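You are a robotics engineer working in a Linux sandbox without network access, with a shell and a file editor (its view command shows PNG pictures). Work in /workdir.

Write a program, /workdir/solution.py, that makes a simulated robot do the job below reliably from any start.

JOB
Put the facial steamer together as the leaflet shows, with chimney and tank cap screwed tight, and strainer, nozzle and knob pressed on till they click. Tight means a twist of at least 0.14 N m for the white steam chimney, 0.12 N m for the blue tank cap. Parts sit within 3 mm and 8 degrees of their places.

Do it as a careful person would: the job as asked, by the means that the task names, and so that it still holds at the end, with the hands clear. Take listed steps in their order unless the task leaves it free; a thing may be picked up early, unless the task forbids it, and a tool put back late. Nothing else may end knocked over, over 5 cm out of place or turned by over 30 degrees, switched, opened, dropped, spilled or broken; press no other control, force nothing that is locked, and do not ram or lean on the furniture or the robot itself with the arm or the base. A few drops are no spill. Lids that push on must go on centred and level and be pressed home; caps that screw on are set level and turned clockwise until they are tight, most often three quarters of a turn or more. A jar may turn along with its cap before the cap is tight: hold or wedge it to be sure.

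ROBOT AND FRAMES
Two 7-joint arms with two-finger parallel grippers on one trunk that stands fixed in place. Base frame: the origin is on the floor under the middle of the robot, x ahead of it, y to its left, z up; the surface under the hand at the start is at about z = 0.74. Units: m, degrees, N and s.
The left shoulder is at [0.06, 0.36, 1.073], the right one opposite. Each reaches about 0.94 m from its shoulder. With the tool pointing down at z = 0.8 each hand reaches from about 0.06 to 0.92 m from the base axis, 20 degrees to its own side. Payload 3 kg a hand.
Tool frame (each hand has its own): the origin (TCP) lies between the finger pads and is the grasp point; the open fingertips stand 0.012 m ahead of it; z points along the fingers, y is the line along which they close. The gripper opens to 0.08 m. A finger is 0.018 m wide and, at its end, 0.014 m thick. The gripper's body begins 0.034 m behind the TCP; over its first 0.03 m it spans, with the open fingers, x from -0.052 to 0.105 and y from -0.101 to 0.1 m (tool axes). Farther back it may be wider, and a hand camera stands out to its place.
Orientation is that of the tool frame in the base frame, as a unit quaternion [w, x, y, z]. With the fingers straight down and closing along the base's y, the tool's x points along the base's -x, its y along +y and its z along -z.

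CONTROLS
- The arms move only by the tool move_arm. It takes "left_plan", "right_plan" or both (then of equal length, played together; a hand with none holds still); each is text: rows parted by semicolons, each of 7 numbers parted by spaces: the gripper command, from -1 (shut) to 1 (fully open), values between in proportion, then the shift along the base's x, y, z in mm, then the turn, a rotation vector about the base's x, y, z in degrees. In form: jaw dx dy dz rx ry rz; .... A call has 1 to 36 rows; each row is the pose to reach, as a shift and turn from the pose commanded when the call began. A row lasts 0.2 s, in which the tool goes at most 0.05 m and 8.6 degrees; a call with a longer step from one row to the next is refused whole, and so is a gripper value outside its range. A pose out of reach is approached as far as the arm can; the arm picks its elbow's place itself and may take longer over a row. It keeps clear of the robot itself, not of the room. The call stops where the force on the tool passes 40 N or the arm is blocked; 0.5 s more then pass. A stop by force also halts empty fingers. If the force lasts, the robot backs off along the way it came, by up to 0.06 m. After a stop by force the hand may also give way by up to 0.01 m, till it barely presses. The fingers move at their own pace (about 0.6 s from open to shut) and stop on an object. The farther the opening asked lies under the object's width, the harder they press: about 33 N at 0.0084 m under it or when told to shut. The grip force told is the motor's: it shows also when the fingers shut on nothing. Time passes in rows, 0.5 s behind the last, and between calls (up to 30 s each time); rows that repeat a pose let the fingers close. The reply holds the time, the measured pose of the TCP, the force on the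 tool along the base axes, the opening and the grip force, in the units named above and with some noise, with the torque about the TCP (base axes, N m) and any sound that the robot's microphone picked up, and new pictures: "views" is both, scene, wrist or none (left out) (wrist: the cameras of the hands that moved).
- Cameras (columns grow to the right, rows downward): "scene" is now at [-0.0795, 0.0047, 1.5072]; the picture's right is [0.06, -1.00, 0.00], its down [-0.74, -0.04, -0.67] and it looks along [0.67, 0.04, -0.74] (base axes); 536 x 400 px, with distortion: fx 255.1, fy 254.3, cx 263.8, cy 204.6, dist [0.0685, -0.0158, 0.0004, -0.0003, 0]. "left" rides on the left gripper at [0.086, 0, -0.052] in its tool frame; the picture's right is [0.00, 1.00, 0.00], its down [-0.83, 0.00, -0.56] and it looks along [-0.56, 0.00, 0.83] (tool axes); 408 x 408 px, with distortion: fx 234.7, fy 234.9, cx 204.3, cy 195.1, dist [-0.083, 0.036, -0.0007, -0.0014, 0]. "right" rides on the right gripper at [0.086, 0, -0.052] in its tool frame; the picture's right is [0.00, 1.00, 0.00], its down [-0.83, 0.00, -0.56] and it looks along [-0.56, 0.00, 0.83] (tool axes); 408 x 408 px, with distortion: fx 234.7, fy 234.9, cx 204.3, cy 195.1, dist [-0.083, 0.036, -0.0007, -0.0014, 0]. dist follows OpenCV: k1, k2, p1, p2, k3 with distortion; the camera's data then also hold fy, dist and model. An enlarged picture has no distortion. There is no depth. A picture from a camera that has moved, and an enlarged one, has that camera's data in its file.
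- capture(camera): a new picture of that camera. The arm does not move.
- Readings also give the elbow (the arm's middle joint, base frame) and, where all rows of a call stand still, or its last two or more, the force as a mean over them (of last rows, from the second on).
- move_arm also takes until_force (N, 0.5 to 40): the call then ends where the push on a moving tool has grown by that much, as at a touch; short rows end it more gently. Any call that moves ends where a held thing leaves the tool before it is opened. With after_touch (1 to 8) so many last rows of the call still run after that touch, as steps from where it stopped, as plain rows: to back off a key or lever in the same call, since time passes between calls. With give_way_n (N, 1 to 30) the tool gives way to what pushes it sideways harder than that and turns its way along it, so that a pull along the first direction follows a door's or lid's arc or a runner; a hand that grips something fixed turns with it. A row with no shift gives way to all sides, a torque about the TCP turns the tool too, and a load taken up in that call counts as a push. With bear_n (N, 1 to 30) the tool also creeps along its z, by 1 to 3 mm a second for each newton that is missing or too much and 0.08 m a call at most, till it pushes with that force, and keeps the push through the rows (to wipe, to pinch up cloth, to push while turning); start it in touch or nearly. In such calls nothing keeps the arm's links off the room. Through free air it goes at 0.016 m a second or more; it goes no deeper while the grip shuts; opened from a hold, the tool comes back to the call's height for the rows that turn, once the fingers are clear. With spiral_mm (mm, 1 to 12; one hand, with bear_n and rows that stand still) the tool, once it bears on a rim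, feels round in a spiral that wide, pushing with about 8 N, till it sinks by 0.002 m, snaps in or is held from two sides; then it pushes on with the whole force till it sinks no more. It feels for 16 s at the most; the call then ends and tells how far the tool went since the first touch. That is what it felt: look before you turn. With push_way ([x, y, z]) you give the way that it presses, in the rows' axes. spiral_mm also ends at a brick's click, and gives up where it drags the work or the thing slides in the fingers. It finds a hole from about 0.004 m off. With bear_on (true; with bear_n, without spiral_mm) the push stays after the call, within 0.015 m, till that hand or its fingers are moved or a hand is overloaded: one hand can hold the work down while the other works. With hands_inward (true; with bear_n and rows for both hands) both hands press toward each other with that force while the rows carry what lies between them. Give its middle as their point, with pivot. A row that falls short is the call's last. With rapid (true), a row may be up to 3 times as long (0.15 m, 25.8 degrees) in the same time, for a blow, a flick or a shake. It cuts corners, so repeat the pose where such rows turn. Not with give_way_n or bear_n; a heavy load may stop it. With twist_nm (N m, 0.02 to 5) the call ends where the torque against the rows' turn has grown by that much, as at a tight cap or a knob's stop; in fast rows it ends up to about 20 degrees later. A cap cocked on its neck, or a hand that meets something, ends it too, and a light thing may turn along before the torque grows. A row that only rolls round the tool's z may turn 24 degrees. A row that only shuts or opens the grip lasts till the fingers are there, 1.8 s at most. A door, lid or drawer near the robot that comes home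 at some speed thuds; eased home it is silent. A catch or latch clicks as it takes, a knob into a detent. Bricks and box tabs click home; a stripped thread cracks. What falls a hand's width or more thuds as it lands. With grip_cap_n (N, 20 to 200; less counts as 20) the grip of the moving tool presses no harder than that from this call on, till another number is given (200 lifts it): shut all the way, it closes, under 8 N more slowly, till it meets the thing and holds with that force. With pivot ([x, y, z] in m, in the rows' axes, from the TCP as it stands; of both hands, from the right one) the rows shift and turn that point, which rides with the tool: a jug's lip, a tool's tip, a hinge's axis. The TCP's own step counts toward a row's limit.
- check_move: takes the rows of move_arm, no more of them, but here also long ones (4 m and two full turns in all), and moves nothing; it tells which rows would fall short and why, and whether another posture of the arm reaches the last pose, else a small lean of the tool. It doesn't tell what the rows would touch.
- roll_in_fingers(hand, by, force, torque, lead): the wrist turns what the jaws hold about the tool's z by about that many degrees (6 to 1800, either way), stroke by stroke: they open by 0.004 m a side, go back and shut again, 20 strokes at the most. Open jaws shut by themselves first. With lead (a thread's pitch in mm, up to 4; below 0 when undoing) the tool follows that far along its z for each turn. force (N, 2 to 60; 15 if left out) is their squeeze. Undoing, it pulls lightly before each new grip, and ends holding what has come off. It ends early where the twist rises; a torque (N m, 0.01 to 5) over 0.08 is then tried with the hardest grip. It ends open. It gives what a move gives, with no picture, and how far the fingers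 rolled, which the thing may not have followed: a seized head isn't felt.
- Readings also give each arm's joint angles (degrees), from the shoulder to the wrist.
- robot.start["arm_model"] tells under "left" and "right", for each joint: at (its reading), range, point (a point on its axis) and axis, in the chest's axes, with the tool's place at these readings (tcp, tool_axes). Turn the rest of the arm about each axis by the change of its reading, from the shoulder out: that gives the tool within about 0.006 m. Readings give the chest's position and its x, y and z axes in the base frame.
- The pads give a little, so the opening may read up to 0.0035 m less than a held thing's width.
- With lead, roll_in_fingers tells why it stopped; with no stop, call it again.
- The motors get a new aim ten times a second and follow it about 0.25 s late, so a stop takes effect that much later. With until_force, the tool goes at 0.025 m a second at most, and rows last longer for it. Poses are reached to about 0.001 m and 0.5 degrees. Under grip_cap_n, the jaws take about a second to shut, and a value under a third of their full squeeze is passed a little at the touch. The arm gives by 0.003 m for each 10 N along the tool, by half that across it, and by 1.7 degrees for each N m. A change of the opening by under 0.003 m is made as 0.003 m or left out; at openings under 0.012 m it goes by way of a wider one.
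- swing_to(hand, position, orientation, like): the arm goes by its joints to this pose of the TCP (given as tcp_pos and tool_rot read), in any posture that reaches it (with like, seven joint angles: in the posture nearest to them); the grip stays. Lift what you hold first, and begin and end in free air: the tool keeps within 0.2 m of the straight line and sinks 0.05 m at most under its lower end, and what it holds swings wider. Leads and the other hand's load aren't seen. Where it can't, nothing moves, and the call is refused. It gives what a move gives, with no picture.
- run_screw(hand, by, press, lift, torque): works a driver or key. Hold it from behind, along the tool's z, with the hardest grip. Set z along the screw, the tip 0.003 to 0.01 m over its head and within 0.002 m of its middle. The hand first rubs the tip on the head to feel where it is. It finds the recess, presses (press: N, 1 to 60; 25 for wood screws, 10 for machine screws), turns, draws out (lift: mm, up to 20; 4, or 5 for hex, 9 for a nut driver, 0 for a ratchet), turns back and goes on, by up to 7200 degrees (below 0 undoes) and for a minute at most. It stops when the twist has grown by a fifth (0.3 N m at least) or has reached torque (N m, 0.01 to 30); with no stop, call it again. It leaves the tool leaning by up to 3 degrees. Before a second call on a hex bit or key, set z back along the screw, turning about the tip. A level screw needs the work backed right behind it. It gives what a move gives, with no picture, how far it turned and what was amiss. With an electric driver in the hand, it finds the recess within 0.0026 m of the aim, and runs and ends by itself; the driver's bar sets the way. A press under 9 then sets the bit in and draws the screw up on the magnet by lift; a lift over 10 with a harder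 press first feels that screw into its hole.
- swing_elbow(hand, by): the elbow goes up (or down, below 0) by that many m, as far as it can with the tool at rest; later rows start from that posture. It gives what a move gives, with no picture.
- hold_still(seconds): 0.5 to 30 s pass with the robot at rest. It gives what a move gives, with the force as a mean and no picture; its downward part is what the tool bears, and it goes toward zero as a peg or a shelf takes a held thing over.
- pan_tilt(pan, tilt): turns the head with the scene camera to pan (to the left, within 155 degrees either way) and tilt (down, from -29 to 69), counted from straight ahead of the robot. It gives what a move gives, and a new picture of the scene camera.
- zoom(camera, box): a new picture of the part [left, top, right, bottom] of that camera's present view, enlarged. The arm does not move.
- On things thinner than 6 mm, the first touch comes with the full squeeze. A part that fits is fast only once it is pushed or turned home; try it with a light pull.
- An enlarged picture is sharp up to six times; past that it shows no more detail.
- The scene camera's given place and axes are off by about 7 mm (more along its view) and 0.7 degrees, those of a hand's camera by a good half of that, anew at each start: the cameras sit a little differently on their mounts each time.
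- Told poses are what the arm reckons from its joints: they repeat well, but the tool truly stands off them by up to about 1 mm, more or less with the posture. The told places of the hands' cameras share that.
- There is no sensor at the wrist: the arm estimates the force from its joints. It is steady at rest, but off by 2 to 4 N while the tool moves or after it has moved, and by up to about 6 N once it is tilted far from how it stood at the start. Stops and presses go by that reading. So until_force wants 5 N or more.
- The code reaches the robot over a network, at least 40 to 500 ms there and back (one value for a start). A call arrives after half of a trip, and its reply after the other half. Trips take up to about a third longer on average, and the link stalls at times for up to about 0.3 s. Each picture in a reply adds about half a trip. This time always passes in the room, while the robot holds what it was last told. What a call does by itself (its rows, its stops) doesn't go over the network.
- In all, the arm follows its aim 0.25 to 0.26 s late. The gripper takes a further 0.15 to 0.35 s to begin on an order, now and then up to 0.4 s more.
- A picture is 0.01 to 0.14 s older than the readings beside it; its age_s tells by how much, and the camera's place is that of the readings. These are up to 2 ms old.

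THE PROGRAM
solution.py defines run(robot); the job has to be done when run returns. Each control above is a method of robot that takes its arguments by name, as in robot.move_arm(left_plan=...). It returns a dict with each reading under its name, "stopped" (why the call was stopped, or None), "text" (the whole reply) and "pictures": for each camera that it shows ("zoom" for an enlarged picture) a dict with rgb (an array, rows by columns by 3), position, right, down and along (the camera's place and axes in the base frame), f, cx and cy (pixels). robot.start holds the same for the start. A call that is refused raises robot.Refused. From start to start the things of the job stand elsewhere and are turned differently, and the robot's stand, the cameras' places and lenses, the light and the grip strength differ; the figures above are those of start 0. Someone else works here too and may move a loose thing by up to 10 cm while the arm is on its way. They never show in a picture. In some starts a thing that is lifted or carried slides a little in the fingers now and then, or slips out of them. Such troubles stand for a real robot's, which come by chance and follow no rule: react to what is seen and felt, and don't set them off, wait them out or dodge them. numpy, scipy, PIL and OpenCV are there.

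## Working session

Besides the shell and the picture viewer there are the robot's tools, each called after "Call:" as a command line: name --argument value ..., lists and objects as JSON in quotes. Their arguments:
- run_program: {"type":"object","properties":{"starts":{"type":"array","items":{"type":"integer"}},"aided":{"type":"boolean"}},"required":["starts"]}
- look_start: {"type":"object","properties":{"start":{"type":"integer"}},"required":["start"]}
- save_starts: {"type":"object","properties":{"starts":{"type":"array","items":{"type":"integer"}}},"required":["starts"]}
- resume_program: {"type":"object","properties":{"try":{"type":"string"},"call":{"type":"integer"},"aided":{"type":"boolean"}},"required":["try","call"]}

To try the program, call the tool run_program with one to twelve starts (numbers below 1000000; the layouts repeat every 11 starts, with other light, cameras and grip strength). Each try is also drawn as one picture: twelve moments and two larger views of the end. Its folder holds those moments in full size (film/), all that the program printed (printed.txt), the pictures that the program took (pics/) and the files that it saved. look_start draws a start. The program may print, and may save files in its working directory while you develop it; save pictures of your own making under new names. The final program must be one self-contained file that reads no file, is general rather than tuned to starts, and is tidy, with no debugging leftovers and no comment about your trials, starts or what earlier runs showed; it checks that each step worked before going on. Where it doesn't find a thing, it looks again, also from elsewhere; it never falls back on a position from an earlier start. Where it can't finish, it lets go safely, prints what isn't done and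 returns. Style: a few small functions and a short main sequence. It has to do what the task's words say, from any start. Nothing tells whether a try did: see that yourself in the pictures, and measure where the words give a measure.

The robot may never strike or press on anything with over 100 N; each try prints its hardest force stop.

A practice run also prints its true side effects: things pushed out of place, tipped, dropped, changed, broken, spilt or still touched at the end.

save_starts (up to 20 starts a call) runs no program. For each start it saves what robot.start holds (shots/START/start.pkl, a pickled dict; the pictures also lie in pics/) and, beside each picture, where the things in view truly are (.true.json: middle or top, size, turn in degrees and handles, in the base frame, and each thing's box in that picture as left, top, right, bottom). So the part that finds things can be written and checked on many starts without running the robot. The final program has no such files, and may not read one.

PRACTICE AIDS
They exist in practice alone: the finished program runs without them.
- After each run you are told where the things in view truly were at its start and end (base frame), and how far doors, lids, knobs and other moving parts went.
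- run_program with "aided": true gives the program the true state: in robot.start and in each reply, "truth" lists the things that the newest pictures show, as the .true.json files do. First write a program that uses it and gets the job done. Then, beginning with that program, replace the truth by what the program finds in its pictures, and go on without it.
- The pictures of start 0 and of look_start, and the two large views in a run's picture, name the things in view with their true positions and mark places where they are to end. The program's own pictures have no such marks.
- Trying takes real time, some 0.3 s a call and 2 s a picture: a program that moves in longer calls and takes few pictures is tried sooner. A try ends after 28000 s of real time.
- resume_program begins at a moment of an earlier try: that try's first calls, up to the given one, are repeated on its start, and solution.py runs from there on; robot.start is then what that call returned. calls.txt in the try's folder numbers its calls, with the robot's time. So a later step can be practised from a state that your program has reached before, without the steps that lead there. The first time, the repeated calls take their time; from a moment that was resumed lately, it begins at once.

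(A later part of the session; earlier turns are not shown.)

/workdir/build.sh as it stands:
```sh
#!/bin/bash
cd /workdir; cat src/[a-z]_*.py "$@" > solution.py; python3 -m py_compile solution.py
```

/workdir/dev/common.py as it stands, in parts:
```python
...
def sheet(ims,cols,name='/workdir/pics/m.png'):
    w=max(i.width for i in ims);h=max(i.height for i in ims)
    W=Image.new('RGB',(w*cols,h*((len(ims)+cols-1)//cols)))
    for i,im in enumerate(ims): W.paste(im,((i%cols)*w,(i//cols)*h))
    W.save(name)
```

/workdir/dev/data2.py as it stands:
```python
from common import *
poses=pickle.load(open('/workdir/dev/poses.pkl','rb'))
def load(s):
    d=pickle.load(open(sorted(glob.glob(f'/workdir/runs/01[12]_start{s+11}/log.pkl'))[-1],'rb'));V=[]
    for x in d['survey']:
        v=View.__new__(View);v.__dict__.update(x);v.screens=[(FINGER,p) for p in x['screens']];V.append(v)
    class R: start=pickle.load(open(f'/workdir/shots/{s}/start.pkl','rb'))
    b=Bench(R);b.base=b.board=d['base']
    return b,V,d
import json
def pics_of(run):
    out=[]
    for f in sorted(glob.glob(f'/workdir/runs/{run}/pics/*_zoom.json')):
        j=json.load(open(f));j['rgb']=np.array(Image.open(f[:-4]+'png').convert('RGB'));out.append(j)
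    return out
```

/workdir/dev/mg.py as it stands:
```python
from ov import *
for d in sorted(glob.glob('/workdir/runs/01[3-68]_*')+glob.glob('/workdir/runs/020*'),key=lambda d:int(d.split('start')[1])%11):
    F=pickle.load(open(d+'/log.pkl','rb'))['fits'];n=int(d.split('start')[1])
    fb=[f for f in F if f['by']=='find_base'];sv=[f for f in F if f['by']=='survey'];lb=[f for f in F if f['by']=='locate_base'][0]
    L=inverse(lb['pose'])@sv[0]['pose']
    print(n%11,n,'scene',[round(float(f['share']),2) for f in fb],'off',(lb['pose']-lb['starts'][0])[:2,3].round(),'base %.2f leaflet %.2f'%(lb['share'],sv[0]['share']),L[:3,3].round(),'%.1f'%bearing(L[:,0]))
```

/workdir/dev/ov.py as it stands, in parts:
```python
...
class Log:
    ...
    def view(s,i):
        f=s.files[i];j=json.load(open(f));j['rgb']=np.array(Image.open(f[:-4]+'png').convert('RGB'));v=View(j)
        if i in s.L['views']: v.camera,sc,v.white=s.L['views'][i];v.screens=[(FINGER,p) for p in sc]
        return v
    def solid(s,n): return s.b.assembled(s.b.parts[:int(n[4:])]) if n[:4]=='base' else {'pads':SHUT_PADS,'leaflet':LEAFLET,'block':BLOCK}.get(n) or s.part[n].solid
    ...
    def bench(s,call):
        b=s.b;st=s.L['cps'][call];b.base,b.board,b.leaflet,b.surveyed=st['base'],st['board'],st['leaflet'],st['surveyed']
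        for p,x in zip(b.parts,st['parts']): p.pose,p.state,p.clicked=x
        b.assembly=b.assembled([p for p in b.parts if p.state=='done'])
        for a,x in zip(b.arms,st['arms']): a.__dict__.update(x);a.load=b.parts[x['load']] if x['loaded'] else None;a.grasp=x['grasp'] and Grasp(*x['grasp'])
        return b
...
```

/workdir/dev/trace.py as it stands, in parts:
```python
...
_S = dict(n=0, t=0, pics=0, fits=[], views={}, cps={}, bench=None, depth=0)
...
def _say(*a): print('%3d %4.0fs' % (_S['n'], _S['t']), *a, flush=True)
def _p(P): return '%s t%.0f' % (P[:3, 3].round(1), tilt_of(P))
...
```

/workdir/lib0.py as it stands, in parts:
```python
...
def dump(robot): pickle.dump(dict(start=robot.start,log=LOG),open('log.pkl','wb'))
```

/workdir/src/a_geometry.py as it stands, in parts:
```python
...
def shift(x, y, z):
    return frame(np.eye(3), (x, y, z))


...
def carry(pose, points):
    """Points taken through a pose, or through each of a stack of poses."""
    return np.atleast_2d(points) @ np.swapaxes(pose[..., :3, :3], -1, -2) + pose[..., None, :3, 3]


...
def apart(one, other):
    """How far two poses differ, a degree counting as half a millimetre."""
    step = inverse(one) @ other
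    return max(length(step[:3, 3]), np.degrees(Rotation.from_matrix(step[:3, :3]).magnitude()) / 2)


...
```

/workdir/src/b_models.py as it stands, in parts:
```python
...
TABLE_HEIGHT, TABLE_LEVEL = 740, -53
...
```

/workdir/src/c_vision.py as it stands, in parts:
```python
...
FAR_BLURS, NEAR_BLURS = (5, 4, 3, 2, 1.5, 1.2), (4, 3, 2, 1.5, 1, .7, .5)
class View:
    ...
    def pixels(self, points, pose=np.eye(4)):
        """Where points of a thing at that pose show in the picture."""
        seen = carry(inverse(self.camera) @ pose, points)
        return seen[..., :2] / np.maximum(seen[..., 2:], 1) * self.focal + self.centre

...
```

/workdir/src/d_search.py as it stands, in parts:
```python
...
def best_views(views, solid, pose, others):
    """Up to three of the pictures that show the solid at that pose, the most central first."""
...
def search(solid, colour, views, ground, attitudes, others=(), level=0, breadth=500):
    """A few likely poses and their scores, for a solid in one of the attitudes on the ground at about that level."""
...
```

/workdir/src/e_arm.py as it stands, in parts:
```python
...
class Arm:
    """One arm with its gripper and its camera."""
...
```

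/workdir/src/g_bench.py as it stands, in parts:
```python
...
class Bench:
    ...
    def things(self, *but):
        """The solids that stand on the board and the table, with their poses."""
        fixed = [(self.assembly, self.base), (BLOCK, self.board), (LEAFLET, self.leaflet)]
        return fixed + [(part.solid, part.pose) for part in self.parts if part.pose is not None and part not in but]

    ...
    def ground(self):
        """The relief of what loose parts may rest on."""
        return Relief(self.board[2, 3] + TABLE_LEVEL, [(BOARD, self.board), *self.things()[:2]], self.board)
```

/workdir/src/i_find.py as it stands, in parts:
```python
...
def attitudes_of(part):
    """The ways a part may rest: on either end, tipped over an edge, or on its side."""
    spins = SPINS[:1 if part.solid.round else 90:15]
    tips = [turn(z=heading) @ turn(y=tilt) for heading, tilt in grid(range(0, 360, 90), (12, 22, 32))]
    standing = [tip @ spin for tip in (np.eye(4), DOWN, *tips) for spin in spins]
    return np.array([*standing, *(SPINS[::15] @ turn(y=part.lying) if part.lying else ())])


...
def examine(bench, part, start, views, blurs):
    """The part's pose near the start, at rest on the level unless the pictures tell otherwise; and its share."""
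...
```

```bash
cd /workdir/dev && sed -i "s/^    L=inverse/    if not sv: continue\n    L=inverse/" mg.py && python3 mg.py
```

```text
0 33 scene [0.77, 0.56] off [ -9. -11.] base 0.64 leaflet 0.71 [178.  30. -49.] -1.6
0 44 scene [0.76, 0.59] off [2. 3.] base 0.61 leaflet 0.70 [180.  29. -51.] -0.8
1 34 scene [0.77, 0.57] off [-4. -2.] base 0.51 leaflet 0.73 [193.  32. -49.] -0.3
1 45 scene [0.78, 0.55] off [ 24. -13.] base 0.35 leaflet 0.65 [193.  43. -50.] 2.9
2 35 scene [0.8, 0.62] off [12. -8.] base 0.68 leaflet 0.77 [182. -19. -48.] 0.4
2 46 scene [0.77, 0.62] off [-5. -2.] base 0.70 leaflet 0.83 [183. -20. -48.] -0.4
3 36 scene [0.78, 0.6] off [-0.  6.] base 0.70 leaflet 0.79 [187. -11. -49.] -0.4
3 47 scene [0.79, 0.63] off [-11.   3.] base 0.70 leaflet 0.83 [188. -11. -49.] -0.8
4 37 scene [0.8, 0.62] off [4. 2.] base 0.66 leaflet 0.81 [174.  -2. -49.] 1.1
4 48 scene [0.76, 0.62] off [-0. 10.] base 0.56 leaflet 0.66 [174.   1. -50.] 0.2
5 27 scene [0.77, 0.6] off [-12.  18.] base 0.71 leaflet 0.76 [188.   1. -49.] 1.0
5 38 scene [0.77, 0.62] off [-3. -1.] base 0.70 leaflet 0.79 [187.  -1. -48.] 0.4
6 28 scene [0.82, 0.62] off [ 8. 11.] base 0.59 leaflet 0.74 [183. -19. -48.] -2.4
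6 39 scene [0.8, 0.58] off [-10.  -3.] base 0.58 leaflet 0.73 [183. -20. -48.] -2.4
7 29 scene [0.78, 0.58] off [-13.  -1.] base 0.65 leaflet 0.72 [174.  -1. -50.] 0.1
7 40 scene [0.77, 0.61] off [ 7. -8.] base 0.62 leaflet 0.79 [173.  -1. -48.] 0.2
8 30 scene [0.82, 0.6] off [-12.  -3.] base 0.65 leaflet 0.77 [173.   1. -47.] 0.3
8 41 scene [0.77, 0.56] off [-19.  -4.] base 0.71 leaflet 0.79 [173.   1. -48.] -0.3
9 42 scene [0.74, 0.58] off [6. 6.] base 0.61 leaflet 0.74 [189.  17. -50.] 1.4
9 31 scene [0.8, 0.59] off [-3.  4.] base 0.71 leaflet 0.79 [189.  18. -49.] 0.2
10 43 scene [0.76, 0.56] off [-3. -9.] base 0.72 leaflet 0.75 [190.  13. -49.] -1.7
10 32 scene [0.78, 0.6] off [ 1. -7.] base 0.66 leaflet 0.79 [190.  12. -47.] -0.8
```

```bash
cd /workdir && ./build.sh && cp -r src old/src_2205 && cp solution.py old/final_2205.py; grep -n -E "open\(|pickle|truth|_say|start[0-9 ]*[0-9]" solution.py; awk 'length>120' solution.py; wc -l solution.py; md5sum solution.py
```

```text
1540 solution.py
ca576b9b3c4d4ffbdf8b5cc6a91bf9be  solution.py
```

Call:
run_program --starts '[45,55,57,58]'

```text
start 45: the program ran to its end; ended at 1229 s after 447 calls; force stops 0; side effects: none; picture: runs/021_start45/film.png
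truly, at the start (base frame, m): steel boiler cup middle [0.6, 0.248, 0.772], turned -163.0 degrees; blue scale filter middle [0.561, 0.422, 0.774], turned -132.0 degrees; orange seal ring middle [0.483, 0.35, 0.75], turned 66.0 degrees; gold aroma basket middle [0.76, 0.054, 0.761], turned 120.0 degrees; red aroma stone middle [0.47, 0.16, 0.75], turned -85.0 degrees; flared face hood middle [0.718, 0.288, 0.789], turned -70.0 degrees; blue water tank middle [0.517, 0.04, 0.792], turned -148.0 degrees; yellow measuring cup middle [0.708, -0.453, 0.76], turned 71.0 degrees; rose oil vial middle [0.504, -0.245, 0.776], turned -46.0 degrees; white steam chimney middle [0.732, 0.163, 0.775], turned -135.0 degrees; pink steam nozzle middle [0.507, 0.253, 0.766], turned 29.0 degrees; grey tank strainer middle [0.628, -0.373, 0.76], turned -102.0 degrees; blue tank cap middle [0.52, -0.094, 0.761], turned -5.0 degrees; black steam knob middle [0.51, -0.365, 0.756], turned 151.0 degrees; steamer base middle [0.637, 0.01, 0.776], turned -90.0 degrees; steamer board middle [0.647, 0.01, 0.761], turned -90.0 degrees
truly, at the end (base frame, m): steel boiler cup middle [0.651, 0.057, 0.792], turned -159.0 degrees; blue scale filter middle [0.651, 0.056, 0.803], turned -161.0 degrees; orange seal ring middle [0.651, 0.058, 0.809], turned 102.0 degrees; gold aroma basket middle [0.652, 0.058, 0.884], turned 90.0 degrees; red aroma stone middle [0.652, 0.059, 0.891], turned -94.0 degrees; flared face hood middle [0.652, 0.058, 0.93], turned -105.0 degrees; blue water tank middle [0.66, -0.047, 0.817], turned -91.0 degrees; yellow measuring cup middle [0.594, 0.0, 0.801], turned 71.0 degrees; rose oil vial middle [0.594, 0.085, 0.807], turned -30.0 degrees; white steam chimney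 middle [0.652, 0.058, 0.841], turned -101.0 degrees; pink steam nozzle middle [0.652, 0.058, 0.897], turned 53.0 degrees; blue tank cap middle [0.66, -0.047, 0.862], turned -170.0 degrees; black steam knob middle [0.591, -0.056, 0.802], turned 81.0 degrees
Setback: it found no way there; nothing moved
Setback: it found no way there; nothing moved
Setback: it found no way there; nothing moved
The steamer is assembled.

start 55: the program ran to its end; ended at 1043 s after 406 calls; force stops 2, the hardest at 40 N; side effects: none; picture: runs/021_start55/film.png
truly, at the start (base frame, m): steel boiler cup middle [0.403, 0.334, 0.764], turned 167.0 degrees; blue scale filter middle [0.52, 0.454, 0.771], turned -17.0 degrees; orange seal ring middle [0.519, 0.029, 0.752], turned -22.0 degrees; gold aroma basket middle [0.471, 0.16, 0.756], turned -103.0 degrees; red aroma stone middle [0.506, 0.262, 0.765], turned 18.0 degrees; flared face hood middle [0.784, 0.331, 0.789], turned -170.0 degrees; blue water tank middle [0.751, -0.131, 0.792], turned 0.0 degrees; yellow measuring cup middle [0.635, -0.396, 0.764], turned 11.0 degrees; rose oil vial middle [0.624, -0.135, 0.776], turned -61.0 degrees; white steam chimney middle [0.747, 0.2, 0.795], turned -90.0 degrees; pink steam nozzle middle [0.569, 0.272, 0.766], turned -157.0 degrees; grey tank strainer middle [0.512, -0.316, 0.761], turned 157.0 degrees; blue tank cap middle [0.595, -0.266, 0.761], turned -115.0 degrees; black steam knob middle [0.485, -0.133, 0.754], turned 170.0 degrees; steamer base middle [0.637, 0.01, 0.776], turned -90.0 degrees; steamer board middle [0.647, 0.01, 0.761], turned -90.0 degrees
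truly, at the end (base frame, m): blue scale filter middle [0.652, 0.055, 0.803], turned -27.0 degrees; orange seal ring middle [0.652, 0.056, 0.809], turned 3.0 degrees; gold aroma basket middle [0.653, 0.056, 0.884], turned 55.0 degrees; red aroma stone middle [0.653, 0.056, 0.891], turned 33.0 degrees; flared face hood middle [0.653, 0.057, 0.93], turned 155.0 degrees; blue water tank middle [0.662, -0.049, 0.817], turned 88.0 degrees; yellow measuring cup middle [0.596, -0.002, 0.801], turned 18.0 degrees; rose oil vial middle [0.594, 0.083, 0.807], turned -61.0 degrees; white steam chimney middle [0.652, 0.056, 0.841], turned 67.0 degrees; pink steam nozzle middle [0.652, 0.056, 0.897], turned -163.0 degrees; blue tank cap middle [0.662, -0.049, 0.862], turned 108.0 degrees; black steam knob middle [0.592, -0.058, 0.802], turned 21.0 degrees
Setback: the left arm doesn't get there
Setback: the blue water tank is not where it was
The steamer is assembled.

start 57: the program ran to its end; ended at 1163 s after 409 calls; force stops 0; side effects: none; picture: runs/021_start57/film.png
truly, at the start (base frame, m): steel boiler cup middle [0.591, 0.323, 0.772], turned -17.0 degrees; blue scale filter middle [0.502, 0.499, 0.771], turned -95.0 degrees; orange seal ring middle [0.589, 0.494, 0.744], turned 115.0 degrees; gold aroma basket middle [0.354, 0.301, 0.753], turned 20.0 degrees; red aroma stone middle [0.713, 0.495, 0.757], turned -49.0 degrees; flared face hood middle [0.885, 0.426, 0.778], turned 151.0 degrees; blue water tank middle [0.504, -0.063, 0.792], turned 17.0 degrees; yellow measuring cup middle [0.778, -0.152, 0.768], turned -81.0 degrees; rose oil vial middle [0.539, -0.295, 0.776], turned -55.0 degrees; white steam chimney middle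 [0.488, 0.045, 0.77], turned 27.0 degrees; pink steam nozzle middle [0.419, 0.146, 0.758], turned 30.0 degrees; grey tank strainer middle [0.734, -0.32, 0.76], turned -110.0 degrees; blue tank cap middle [0.595, -0.097, 0.761], turned -41.0 degrees; black steam knob middle [0.742, 0.015, 0.756], turned 76.0 degrees; steamer base middle [0.637, 0.06, 0.776], turned -90.0 degrees; steamer board middle [0.647, 0.06, 0.761], turned -90.0 degrees
truly, at the end (base frame, m): steel boiler cup middle [0.652, 0.106, 0.792], turned -1.0 degrees; blue scale filter middle [0.652, 0.105, 0.803], turned -108.0 degrees; orange seal ring middle [0.652, 0.106, 0.809], turned 113.0 degrees; gold aroma basket middle [0.653, 0.106, 0.884], turned -26.0 degrees; red aroma stone middle [0.653, 0.106, 0.891], turned -120.0 degrees; flared face hood middle [0.653, 0.106, 0.93], turned 120.0 degrees; blue water tank middle [0.66, 0.002, 0.817], turned 88.0 degrees; yellow measuring cup middle [0.594, 0.05, 0.801], turned -126.0 degrees; rose oil vial middle [0.595, 0.135, 0.807], turned -31.0 degrees; white steam chimney middle [0.653, 0.107, 0.841], turned -89.0 degrees; pink steam nozzle middle [0.653, 0.107, 0.897], turned -5.0 degrees; blue tank cap middle [0.66, 0.002, 0.862], turned 114.0 degrees; black steam knob middle [0.59, -0.006, 0.802], turned 80.0 degrees
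Setback: the blue tank cap can't be put anywhere as it is held
The steamer is assembled.

start 58: the program ran to its end; ended at 827 s after 325 calls; force stops 1, the hardest at 40 N; side effects: none; picture: runs/021_start58/film.png
truly, at the start (base frame, m): steel boiler cup middle [0.749, 0.014, 0.772], turned -4.0 degrees; blue scale filter middle [0.499, 0.124, 0.779], turned 96.0 degrees; orange seal ring middle [0.515, 0.241, 0.752], turned -13.0 degrees; gold aroma basket middle [0.595, 0.274, 0.761], turned -113.0 degrees; red aroma stone middle [0.74, 0.175, 0.765], turned -159.0 degrees; flared face hood middle [0.707, 0.324, 0.789], turned -145.0 degrees; blue water tank middle [0.678, -0.463, 0.784], turned -162.0 degrees; yellow measuring cup middle [0.658, -0.357, 0.768], turned -139.0 degrees; rose oil vial middle [0.781, -0.105, 0.776], turned -100.0 degrees; white steam chimney middle [0.867, 0.249, 0.767], turned 33.0 degrees; pink steam nozzle middle [0.644, 0.14, 0.766], turned 139.0 degrees; grey tank strainer middle [0.777, -0.414, 0.761], turned 56.0 degrees; blue tank cap middle [0.482, -0.238, 0.759], turned -59.0 degrees; black steam knob middle [0.445, 0.011, 0.748], turned -59.0 degrees; steamer base middle [0.637, -0.04, 0.776], turned -90.0 degrees; steamer board middle [0.647, -0.04, 0.761], turned -90.0 degrees
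truly, at the end (base frame, m): steel boiler cup middle [0.653, 0.007, 0.792], turned -35.0 degrees; blue scale filter middle [0.653, 0.006, 0.803], turned 100.0 degrees; orange seal ring middle [0.653, 0.007, 0.809], turned 12.0 degrees; gold aroma basket middle [0.654, 0.007, 0.884], turned -114.0 degrees; red aroma stone middle [0.654, 0.007, 0.891], turned -164.0 degrees; flared face hood middle [0.653, 0.007, 0.93], turned 170.0 degrees; blue water tank middle [0.663, -0.097, 0.817], turned -90.0 degrees; yellow measuring cup middle [0.597, -0.051, 0.801], turned 161.0 degrees; rose oil vial middle [0.593, 0.034, 0.807], turned -104.0 degrees; white steam chimney middle [0.653, 0.008, 0.841], turned -116.0 degrees; pink steam nozzle middle [0.653, 0.008, 0.897], turned 160.0 degrees; blue tank cap middle [0.663, -0.097, 0.862], turned 48.0 degrees; black steam knob middle [0.594, -0.107, 0.802], turned -159.0 degrees
The steamer is assembled.
```

```bash
cd /workdir/runs; ls 021_start55; head -5 021_start55/calls.txt | cut -c1-250; for s in 45 55 58; do echo == $s; grep -n -i -E "40 N|limit|swing|refus" 021_start$s/calls.txt | cut -c1-260; done
```

```text
calls.txt
film
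film.png
pics
printed.txt
solution.py
1 1.3 s move_arm
2 3.3 s move_arm
3 4.9 s move_arm
4 5.8 s move_arm
5 7.6 s move_arm
== 45
== 55
93:93 237.7 s swing_to
== 58
```

View /workdir/runs/021_start55/film.png

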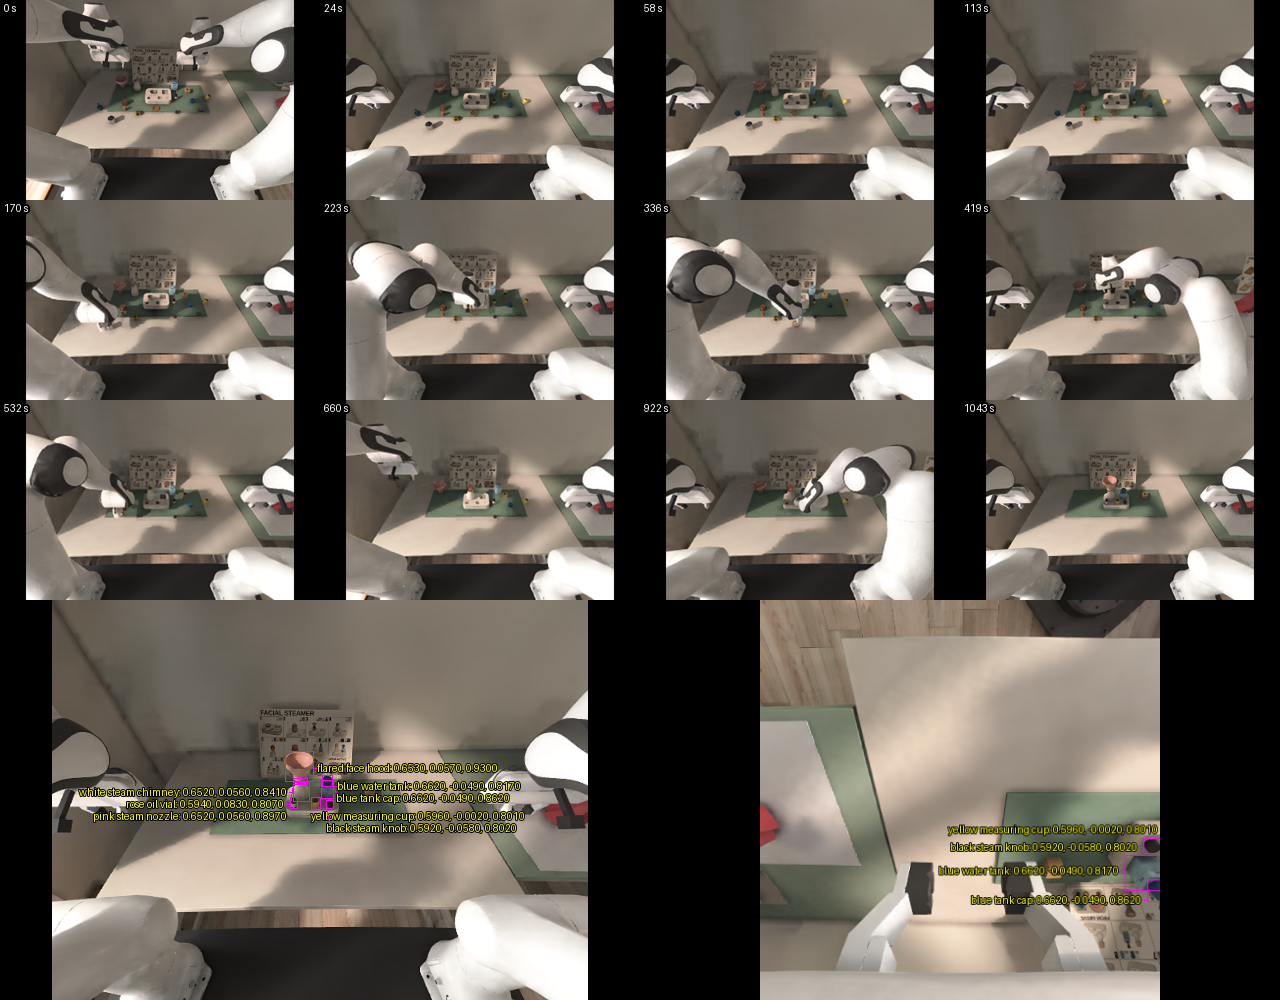

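```bash
cd /workdir && cat > dev/halt.py <<'E'
class _Halt(Exception): pass
_S['events'] = 0
def _event(arm, what, goal):
    r = arm.robot._r.hold_still(seconds=.5); s = arm.side
    _say('EVENT', what, s, 'goal', _p(goal), 'at', _p(arm.pose), 'apart %.1f' % apart(arm.pose, goal), 'joints', arm.joints, 'planned', _S.get('near'), 'elbow', r[s + '_elbow'], 'F', r[s + '_force'])
    pic = arm.robot._r.pan_tilt(pan=0, tilt=47)['pictures']['scene']['rgb']; cv2.imwrite('event%d.png' % _S['events'], pic[..., ::-1]); _S['events'] += 1
    _S.setdefault('ev', []).append((what, s, goal, arm.pose, arm.joints, _S.get('near'), _S.get('from'))); _pickle.dump(_S['ev'], open('ev.pkl', 'wb'))
    if _S['events'] >= 4: raise _Halt()
_note = Arm.note
def _note2(arm, reply): _note(arm, reply); arm.text = reply.get('text', '')
Arm.note = _note2
_play = Arm.play
def _play2(arm, rows, **k):
    before = arm.pose, arm.joints; ok = _play(arm, rows, **k)
    if 'limit' in arm.stopped or 'blocked' in arm.stopped or (ok and not k.get('bear_n') and apart(arm.pose, rows[-1]) > 3):
        _S['from'] = before; _say('TEXT', arm.text.replace('\n', ' | ')[:900], 'FROM', _p(before[0]), before[1], 'by', [_sys._getframe(i).f_code.co_name for i in (2, 3, 4)]); _event(arm, arm.stopped[:70] or 'short', rows[-1])
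    return ok
Arm.play = _play2
_travel = travel
def travel(bench, arm, goal, near=None):
    if near is not None: _S['near'] = near
    _travel(bench, arm, goal, near)
E
./build.sh dev/trace.py dev/halt.py
```

```text
(no output)
```

Call:
run_program --starts '[45,55,58,46]' --aided true

```text
start 45: the program ran to its end; ended at 289 s after 112 calls; force stops 0; side effects: none; picture: runs/022_start45/film.png
truly, at the start (base frame, m): steel boiler cup middle [0.6, 0.248, 0.772], turned -163.0 degrees; blue scale filter middle [0.561, 0.422, 0.774], turned -132.0 degrees; orange seal ring middle [0.483, 0.35, 0.75], turned 66.0 degrees; gold aroma basket middle [0.76, 0.054, 0.761], turned 120.0 degrees; red aroma stone middle [0.47, 0.16, 0.75], turned -85.0 degrees; flared face hood middle [0.718, 0.288, 0.789], turned -70.0 degrees; blue water tank middle [0.517, 0.04, 0.792], turned -148.0 degrees; yellow measuring cup middle [0.708, -0.453, 0.76], turned 71.0 degrees; rose oil vial middle [0.504, -0.245, 0.776], turned -46.0 degrees; white steam chimney middle [0.732, 0.163, 0.775], turned -135.0 degrees; pink steam nozzle middle [0.507, 0.253, 0.766], turned 29.0 degrees; grey tank strainer middle [0.628, -0.373, 0.76], turned -102.0 degrees; blue tank cap middle [0.52, -0.094, 0.761], turned -5.0 degrees; black steam knob middle [0.51, -0.365, 0.756], turned 151.0 degrees; steamer base middle [0.637, 0.01, 0.776], turned -90.0 degrees; steamer board middle [0.647, 0.01, 0.761], turned -90.0 degrees
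truly, at the end (base frame, m): steel boiler cup middle [0.652, 0.056, 0.792], turned -158.0 degrees; blue scale filter middle [0.652, 0.055, 0.803], turned -164.0 degrees; orange seal ring middle [0.652, 0.055, 0.809], turned 107.0 degrees; gold aroma basket middle [0.76, 0.054, 0.761], turned 120.0 degrees; red aroma stone middle [0.47, 0.16, 0.75], turned -85.0 degrees; flared face hood middle [0.718, 0.288, 0.789], turned -70.0 degrees; blue water tank middle [0.517, 0.04, 0.792], turned -148.0 degrees; yellow measuring cup middle [0.708, -0.453, 0.76], turned 71.0 degrees; rose oil vial middle [0.504, -0.245, 0.776], turned -46.0 degrees; white steam chimney middle [0.732, 0.163, 0.775], turned -135.0 degrees; pink steam nozzle middle [0.507, 0.253, 0.766], turned 29.0 degrees; grey tank strainer middle [0.631, -0.374, 0.76], turned -44.0 degrees; blue tank cap middle [0.52, -0.094, 0.761], turned -5.0 degrees; black steam knob middle [0.51, -0.365, 0.756], turned 151.0 degrees; steamer base middle [0.637, 0.01, 0.776], turned -90.0 degrees; steamer board middle [0.647, 0.01, 0.761], turned -90.0 degrees
Setback: it found no way there; nothing moved
Traceback (most recent call last):
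104  285s END cpu 120 pics 35

start 55: the program ran to its end; ended at 927 s after 357 calls; force stops 1, the hardest at 40 N; side effects: none; picture: runs/022_start55/film.png
truly, at the start (base frame, m): steel boiler cup middle [0.403, 0.334, 0.764], turned 167.0 degrees; blue scale filter middle [0.52, 0.454, 0.771], turned -17.0 degrees; orange seal ring middle [0.519, 0.029, 0.752], turned -22.0 degrees; gold aroma basket middle [0.471, 0.16, 0.756], turned -103.0 degrees; red aroma stone middle [0.506, 0.262, 0.765], turned 18.0 degrees; flared face hood middle [0.784, 0.331, 0.789], turned -170.0 degrees; blue water tank middle [0.751, -0.131, 0.792], turned 0.0 degrees; yellow measuring cup middle [0.635, -0.396, 0.764], turned 11.0 degrees; rose oil vial middle [0.624, -0.135, 0.776], turned -61.0 degrees; white steam chimney middle [0.747, 0.2, 0.795], turned -90.0 degrees; pink steam nozzle middle [0.569, 0.272, 0.766], turned -157.0 degrees; grey tank strainer middle [0.512, -0.316, 0.761], turned 157.0 degrees; blue tank cap middle [0.595, -0.266, 0.761], turned -115.0 degrees; black steam knob middle [0.485, -0.133, 0.754], turned 170.0 degrees; steamer base middle [0.637, 0.01, 0.776], turned -90.0 degrees; steamer board middle [0.647, 0.01, 0.761], turned -90.0 degrees
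truly, at the end (base frame, m): blue scale filter middle [0.653, 0.057, 0.803], turned -20.0 degrees; orange seal ring middle [0.653, 0.058, 0.809], turned -2.0 degrees; gold aroma basket middle [0.653, 0.058, 0.884], turned 64.0 degrees; red aroma stone middle [0.653, 0.058, 0.891], turned 21.0 degrees; flared face hood middle [0.653, 0.058, 0.93], turned 155.0 degrees; blue water tank middle [0.664, -0.047, 0.817], turned 89.0 degrees; yellow measuring cup middle [0.597, -0.001, 0.801], turned 18.0 degrees; rose oil vial middle [0.594, 0.084, 0.807], turned -62.0 degrees; white steam chimney middle [0.653, 0.058, 0.841], turned 41.0 degrees; pink steam nozzle middle [0.653, 0.058, 0.897], turned -162.0 degrees; blue tank cap middle [0.664, -0.047, 0.862], turned 109.0 degrees; black steam knob middle [0.595, -0.057, 0.802], turned 26.0 degrees
Setback: the red aroma stone is not where it was
The steamer is assembled.
355  927s END cpu 192 pics 103

start 58: the program ran to its end; ended at 813 s after 322 calls; force stops 0; side effects: none; picture: runs/022_start58/film.png
truly, at the start (base frame, m): steel boiler cup middle [0.749, 0.014, 0.772], turned -4.0 degrees; blue scale filter middle [0.499, 0.124, 0.779], turned 96.0 degrees; orange seal ring middle [0.515, 0.241, 0.752], turned -13.0 degrees; gold aroma basket middle [0.595, 0.274, 0.761], turned -113.0 degrees; red aroma stone middle [0.74, 0.175, 0.765], turned -159.0 degrees; flared face hood middle [0.707, 0.324, 0.789], turned -145.0 degrees; blue water tank middle [0.678, -0.463, 0.784], turned -162.0 degrees; yellow measuring cup middle [0.658, -0.357, 0.768], turned -139.0 degrees; rose oil vial middle [0.781, -0.105, 0.776], turned -100.0 degrees; white steam chimney middle [0.867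, 0.249, 0.767], turned 33.0 degrees; pink steam nozzle middle [0.644, 0.14, 0.766], turned 139.0 degrees; grey tank strainer middle [0.777, -0.414, 0.761], turned 56.0 degrees; blue tank cap middle [0.482, -0.238, 0.759], turned -59.0 degrees; black steam knob middle [0.445, 0.011, 0.748], turned -59.0 degrees; steamer base middle [0.637, -0.04, 0.776], turned -90.0 degrees; steamer board middle [0.647, -0.04, 0.761], turned -90.0 degrees
truly, at the end (base frame, m): steel boiler cup middle [0.653, 0.007, 0.792], turned -36.0 degrees; blue scale filter middle [0.654, 0.005, 0.803], turned 100.0 degrees; orange seal ring middle [0.653, 0.007, 0.809], turned 10.0 degrees; gold aroma basket middle [0.653, 0.007, 0.884], turned -114.0 degrees; red aroma stone middle [0.653, 0.007, 0.891], turned -164.0 degrees; flared face hood middle [0.653, 0.007, 0.93], turned 164.0 degrees; blue water tank middle [0.661, -0.098, 0.817], turned -91.0 degrees; yellow measuring cup middle [0.595, -0.051, 0.801], turned 161.0 degrees; rose oil vial middle [0.594, 0.034, 0.807], turned -110.0 degrees; white steam chimney middle [0.653, 0.007, 0.841], turned -138.0 degrees; pink steam nozzle middle [0.653, 0.007, 0.897], turned 149.0 degrees; blue tank cap middle [0.661, -0.098, 0.862], turned 47.0 degrees; black steam knob middle [0.592, -0.107, 0.802], turned -159.0 degrees
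The steamer is assembled.
322  813s END cpu 155 pics 87

start 46: the program ran to its end; ended at 1613 s after 567 calls; force stops 0; side effects: none; picture: runs/022_start46/film.png
truly, at the start (base frame, m): steel boiler cup middle [0.591, 0.323, 0.772], turned -17.0 degrees; blue scale filter middle [0.502, 0.499, 0.771], turned -95.0 degrees; orange seal ring middle [0.589, 0.494, 0.744], turned 115.0 degrees; gold aroma basket middle [0.354, 0.301, 0.753], turned 20.0 degrees; red aroma stone middle [0.713, 0.495, 0.757], turned -49.0 degrees; flared face hood middle [0.885, 0.426, 0.778], turned 151.0 degrees; blue water tank middle [0.504, -0.063, 0.792], turned 17.0 degrees; yellow measuring cup middle [0.778, -0.152, 0.768], turned -81.0 degrees; rose oil vial middle [0.539, -0.295, 0.776], turned -55.0 degrees; white steam chimney middle [0.488, 0.045, 0.77], turned 27.0 degrees; pink steam nozzle middle [0.419, 0.146, 0.758], turned 30.0 degrees; grey tank strainer middle [0.734, -0.32, 0.76], turned -110.0 degrees; blue tank cap middle [0.595, -0.097, 0.761], turned -41.0 degrees; black steam knob middle [0.742, 0.015, 0.756], turned 76.0 degrees; steamer base middle [0.637, 0.06, 0.776], turned -90.0 degrees; steamer board middle [0.647, 0.06, 0.761], turned -90.0 degrees
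truly, at the end (base frame, m): steel boiler cup middle [0.653, 0.106, 0.792], turned 1.0 degrees; blue scale filter middle [0.653, 0.105, 0.803], turned -95.0 degrees; orange seal ring middle [0.654, 0.107, 0.809], turned 50.0 degrees; red aroma stone middle [0.654, 0.107, 0.891], turned -102.0 degrees; flared face hood middle [0.653, 0.107, 0.93], turned 179.0 degrees; blue water tank middle [0.662, 0.001, 0.817], turned -1.0 degrees; yellow measuring cup middle [0.596, 0.049, 0.801], turned -121.0 degrees; rose oil vial middle [0.595, 0.135, 0.807], turned -16.0 degrees; white steam chimney middle [0.654, 0.107, 0.841], turned -91.0 degrees; pink steam nozzle middle [0.654, 0.107, 0.897], turned 10.0 degrees; blue tank cap middle [0.662, 0.001, 0.862], turned 133.0 degrees; black steam knob middle [0.593, -0.007, 0.802], turned 75.0 degrees
Setback: the black steam knob is not where it was
Setback: the black steam knob is not where it was
Setback: no grasp reaches the black steam knob
Setback: no grasp reaches the black steam knob
The steamer is assembled.
567 1613s END cpu 310 pics 190
```

```bash
cd /workdir; cp old/final_2205.py solution.py; for s in 45 55 58 46; do echo == $s; grep -B2 -E "TEXT|EVENT" runs/022_start$s/out.txt | grep -v -E "^--| fit " | sed -E 's/TEXT.*(stopped[^|]*)\|.*FROM/TEXT \1 FROM/; s/TEXT time.*FROM/TEXT FROM/' | cut -c1-420; done; grep TEXT runs/022_start45/out.txt | head -1 | cut -c1-1000; grep -E "knob|Setback|shove" runs/022_start46/out.txt | cut -c1-170
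```

```text
== 45
 98  267s      width 58.1 LEFT
 98  267s PICK chimney [741.4 208.7 784.2] t100 l lean-72 z75 w42 tilt34 gap12 fall1 cost3.9 cpu 120
 99  271s TEXT FROM [740.   97.8 838.6] t148 [ 26.5  72.7   3.1  35.3 -25.6  94.8 -72.8] by ['travel', 'travel', 'pick']
 99  271s EVENT short left goal [742.7  98.6 836.1] t146 at [713.5 118.1 866.5] t142 apart 46.4 joints [ 31.   74.3 -12.3  29.6 -11.4 106.9 -80.3] planned [ 26.1  73.5  -2.5  42.6 -19.9  90.4 -74.5] elbow [0.3491, 0.2071, 1.0808] F [-1.0, -0.4, 0.1]
100  275s TEXT FROM [713.5 118.1 866.5] t142 [ 31.   74.3 -12.3  29.6 -11.4 106.9 -80.3] by ['travel', 'travel', 'pick']
100  275s EVENT short left goal [713.5 118.1 946.1] t142 at [712.7 118.9 935.5] t142 apart 10.6 joints [ 31.1  71.1 -13.6  25.6 -11.4 113.3 -83. ] planned [ 26.1  73.5  -2.5  42.6 -19.9  90.4 -74.5] elbow [0.3481, 0.2091, 1.101] F [-2.1, -0.3, -0.2]
Setback: it found no way there; nothing moved
101  275s BEARINGS
103  281s TEXT FROM [712.4 119.6 935.7] t142 [ 31.2  70.8 -13.7  26.1 -11.4 113.2 -82.9] by ['let_go', 'clear_hands', 'get_bearings']
103  281s EVENT short left goal [717.9 108.6 951.5] t142 at [711.6 118.3 936.9] t142 apart 18.6 joints [ 31.3  70.7 -13.7  26.1 -11.4 113.3 -82.9] planned [ 26.1  73.5  -2.5  42.6 -19.9  90.4 -74.5] elbow [0.348, 0.2081, 1.1021] F [-1.5, 0.1, -1.1]
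104  285s TEXT FROM [711.6 118.3 936.9] t142 [ 31.3  70.7 -13.7  26.1 -11.4 113.3 -82.9] by ['let_go', 'clear_hands', 'get_bearings']
104  285s EVENT short left goal [725.3  90.9 976.4] t142 at [711.3 118.4 937.9] t142 apart 49.4 joints [ 31.3  70.6 -13.8  26.2 -11.3 113.3 -82.9] planned [ 26.1  73.5  -2.5  42.6 -19.9  90.4 -74.5] elbow [0.3478, 0.2078, 1.1029] F [-2.5, 0.9, -0.4]
           ~~~~~~~~~^^^^^^^^^^^^^^^^^^^^^^^^^^^^^^^^^^^^^^^^^^^^^
  File "solution.py", line 1658, in _play2
    _S['from'] = before; _say('TEXT', arm.text.replace('\n', ' | ')[:900], 'FROM', _p(before[0]), before[1], 'by', [_sys._getframe(i).f_code.co_name for i in (2, 3, 4)]); _event(arm, arm.stopped[:70] or 'short', rows[-1])
== 55
306  820s       move_arm r {'until_force': 30} [594.4 -58.4 825.4] F [-1.4, -0.6, 1.0] T 0.04 w 0.0 j7 -8.1 stopped in row 14 (right hand): the force on the tool passed its limit at 40 N (the readings are from after the stop) ['heard: snap']
306  820s TEXT FROM [593.6 -58.4 853. ] t156 [ 32.8  26.1  -2.  129.2   8.7   0.7  -7.2] by ['press', 'advance', 'advance']
306  820s EVENT stopped in row 14 (right hand): the force on the tool passed its limit right goal [593.5 -58.2 797.7] t156 at [594.4 -58.4 825.4] t156 apart 27.7 joints [ 30.6  30.2   0.2 128.    8.7  -2.3  -8.1] planned [ 29.1  30.5   0.5 128.1   0.5  -2.6  -1. ] elbow [0.2582, -0.2429, 1.305] F [-2.0, -1.1, 2.3]
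== 58
== 46
 99  271s TEXT time_s: 271.1 | left_tcp_pos: [0.7135, 0.1181, 0.8665] | left_tool_rot: [-0.32, 0.746, 0.58, 0.062] | left_force: [-0.9, -0.2, -0.1] | left_wrist_torque: [-0.06, -0.05, 0.08] | left_width: 0.0581 | left_grip_force: 0.2 | left_joint angles: [31.0, 74.3, -12.3, 29.6, -11.4, 106.9, -80.3] | left_elbow: [0.3491, 0.2071, 1.0808] | left hand out of reach, approached as far as the arm can: row 5 (row 5: the arm is stretched; short by 0.035 m and 5.0 degrees) | right_tcp_pos: [0.3203, -0.468, 1.0729] | right_tool_rot: [-0.002, -0.001, 1.0, 0.0] | right_force: [-0.8, -0.4, 1.0] | right_wrist_torque: [0.06, -0.15, 0.18] | right_width: 0.0797 | right_grip_force: 0.1 | right_joint angles: [4.7, -55.7, -23.9, 160.5, -20.4, 73.9, -3.4] | right_elbow: [-0.155, -0.411, 1.3141] | left joints allow a turn about the tool's z of: [130.0, -200.0] | chest position: [0.0, 0.0, 1.0731] | chest axes: [[1.0, 0.0, FROM [740.   97.8 838.6] t148 [ 26.5  72.7   3.1  35.3 -25.6  94.8 -72.8] by ['trave
 45   84s    found knob 15  [ 732. -324.  757.] t0 0.13 | [ 731. -319.  756.] t86 0.12 
 56  165s    found knob 15  [370. 279. 750.] t0 0.09 | [936. 247. 752.] t95 0.08 
 61  192s    found knob 2  [362. 284. 745.] t31 0.12 | [368. 280. 747.] t33 0.11 
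 65  206s    found knob 2  [923. 397. 750.] t3 0.08 | [935. 194. 756.] t37 0.07 
 69  220s    found knob 2  [742.  13. 757.] t0 0.22 | [592.  47. 800.] t0 0.17 
 73  233s    found knob 2  [742.  14. 757.] t0 0.31 | [742.  14. 757.] t0 0.25 
 73  233s    stock [636.8  59.6 793.9] t0 yaw -0.4 [('knob', 'hemmed')] cpu 101
 73  233s PICK knob [741.9  13.8 748.7] t0 l lean-0 z16 w28 tilt0 gap12 fall0 cost1.4 cpu 104
 75  249s      fit 419 look knob pic 30 0.80 [742.2  13.5 749. ] t0 moved 0.5
 77  252s      fit 421 look knob pic 31 0.35 [740.2  12.8 757.4] t8 moved 8.6
Setback: the black steam knob is not where it was
113  322s    found knob 15  [865. 234. 753.] t95 0.13 | [370. 280. 755.] t24 0.10 
117  342s    found knob 2  [883. 378. 759.] t31 0.08 | [903. 377. 755.] t34 0.07 
123  371s    found knob 2  [369. 279. 744.] t39 0.09 | [472. 101. 752.] t29 0.08 
129  398s    found knob 2  [595.  46. 794.] t2 0.23 | [595.  46. 794.] t176 0.15 
133  409s    found knob 2  [970. 190. 756.] t45 0.05 | [873. 244. 758.] t30 0.04 
325  969s PICK knob [594.9  45.4 785.6] t2 l lean-24 z19 w28 tilt23 gap8 fall2 cost1.9 cpu 185
328  985s      fit 703 look knob pic 102 0.61 [586.5  43.7 786.6] t15 moved 8.6
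329  987s PICK knob [586.5  43.7 786.6] t15 l lean-24 z19 w28 tilt9 gap12 fall0 cost2.0 cpu 186
331  991s      fit 707 look knob pic 103 0.48 [577.7  41.9 814.6] t178 moved 83.3
Setback: the black steam knob is not where it was
367 1061s    found knob 15  [588.  46. 795.] t13 0.08 | [887. 384. 756.] t92 0.07 
373 1098s    found knob 2  [595.  46. 793.] t3 0.23 | [594.  46. 793.] t177 0.17 
377 1112s    found knob 2  [970. 167. 755.] t32 0.09 | [812. 375. 763.] t90 0.07 
381 1124s    found knob 2  [907. 369. 755.] t48 0.07 | [864. 369. 756.] t36 0.04 
385 1134s    found knob 2  [909. 198. 756.] t98 0.04 | [881. 240. 750.] t30 0.04 
389 1147s    found knob 2  [914. 376. 757.] t28 0.10 | [926. 386. 754.] t82 0.07 
389 1147s SHOVE knob [595.1  46.8 783.9] t3
389 1147s      shoved ['[864.6 292.2 887.5] t150', '[ 320. -468. 1073.] t180']
Setback: no grasp reaches the black steam knob
425 1222s    found knob 15  [592.  48. 790.] t15 0.08 | [592.  49. 801.] t180 0.07 
431 1262s    found knob 2  [595.  47. 793.] t8 0.23 | [595.  47. 793.] t176 0.18 
435 1277s    found knob 2  [891. 241. 755.] t80 0.07 | [856. 243. 755.] t90 0.07 
439 1287s    found knob 2  [596.  50. 793.] t12 0.16 | [594.  51. 801.] t180 0.14 
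443 1302s    found knob 2  [596.  47. 796.] t30 0.23 | [758. -59. 758.] t0 0.21 
443 1302s SHOVE knob [595.6  48.5 784.7] t8
443 1302s      shoved ['[665.1  64.8 958.2] t180', '[ 320. -468. 1073.] t180']
Setback: no grasp reaches the black steam knob
479 1377s    found knob 15  [756. -58. 759.] t0 0.20 | [590.  47. 793.] t7 0.07 
484 1406s    found knob 2  [757. -57. 757.] t0 0.33 | [757. -57. 757.] t0 0.23 
484 1406s PICK knob [756.9 -57.4 748.6] t0 r lean-12 z16 w28 tilt12 gap12 fall0 cost1.8 cpu 282
486 1415s      fit 1062 look knob pic 169 0.86 [757.9 -57.  748.1] t0 moved 1.1
487 1417s PICK knob [757.9 -57.  748.1] t0 r lean-12 z20 w28 tilt12 gap12 fall0 cost1.6 cpu 284
489 1420s      fit 1066 look knob pic 170 0.86 [757.6 -57.5 748.4] t0 moved 0.6
491 1424s      fit 1068 look knob pic 171 0.83 [758.3 -57.5 748.4] t0 moved 0.7
496 1433s      fit 1069 look_in_hand knob pic [172] 0.84 moved [ 0.9  0.1 -0.1] [-0.   0.1 -0. ]
496 1433s PUT knob seat [593.9  -7.1 794.3] t0 r lean-12 z20 w28 tilt12 gap12 fall0 cost1.6 tool [591.5  -7.7 814.3]
501 1442s      fit 1072 inspect knob pic [173] 0.86 moved [0.5 0.1 1.4] [-0.5 -1.3 -0. ]
501 1442s SEATED knob height 1.4
```

```bash
cd /workdir/dev && cat > k46.py <<'E'
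from ov import *
G=Log('022_start46')
sv=[(i,f) for i,f in enumerate(G.fits) if f['by']=='locate_base' and len(f['views'])>10]
print([(f['n'],f['views'][0]) for i,f in sv], sorted(G.L['cps'])[-14:])
k=G.part['knob'];ims=[]
for (i,f),cp in list(zip(sv[1:],(133,389,443,484)))[1:]:
    b=G.bench(cp);k.pose=None;V=[G.view(j) for j in f['views']];true=shift(757.5,-57.3,748.4)
    nv=best_views(V,k.solid,true,b.things(k));print('survey',f['n'],'views of it',len(nv),'share %.2f'%examine(b,k,true,nv,FAR_BLURS)[1])
    for v in nv:
        px=v.pixels(carry(true,k.solid.middle))[0].astype(int);ims.append(Image.fromarray(v.rgb).crop((px[0]-50,px[1]-50,px[0]+50,px[1]+50)).resize((204,204)))
    for br in (500,2000):
        print(br,[(carry(p,k.solid.middle)[0].round().astype(int).tolist(),round(float(s),3)) for p,s in search(k.solid,k.colour,V,b.ground(),attitudes_of(k),b.things(k),b.base[2,3]+TABLE_LEVEL,br)])
sheet(ims,3)
E
timeout 500 python3 k46.py
```

```text
[(45, 3), (113, 32), (367, 104), (425, 129), (479, 152)] [443, 484, 487, 494, 501, 505, 512, 519, 526, 533, 542, 548, 555, 562]
survey 367 views of it 3 share 0.74
500 [([889, 379, 755], 0.135), ([864, 256, 755], 0.125), ([961, 249, 755], 0.123), ([929, 249, 755], 0.119), ([885, 469, 755], 0.113)]
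2000 [([756, -58, 758], 0.228), ([853, 256, 755], 0.156), ([756, -58, 758], 0.153), ([957, 245, 755], 0.146), ([939, 249, 755], 0.145)]
survey 425 views of it 3 share 0.74
500 [([947, 249, 755], 0.159), ([885, 382, 755], 0.136), ([853, 260, 755], 0.132), ([929, 249, 755], 0.131), ([878, 465, 755], 0.123)]
2000 [([756, -58, 758], 0.227), ([947, 249, 755], 0.159), ([756, -58, 758], 0.156), ([856, 252, 755], 0.147), ([885, 382, 755], 0.136)]
survey 479 views of it 3 share 0.76
500 [([752, -54, 760], 0.138), ([892, 379, 755], 0.137), ([965, 249, 755], 0.135), ([853, 260, 755], 0.123), ([878, 465, 755], 0.12)]
2000 [([756, -58, 758], 0.232), ([756, -58, 758], 0.151), ([965, 245, 755], 0.144), ([853, 256, 755], 0.144), ([943, 249, 755], 0.14)]
```

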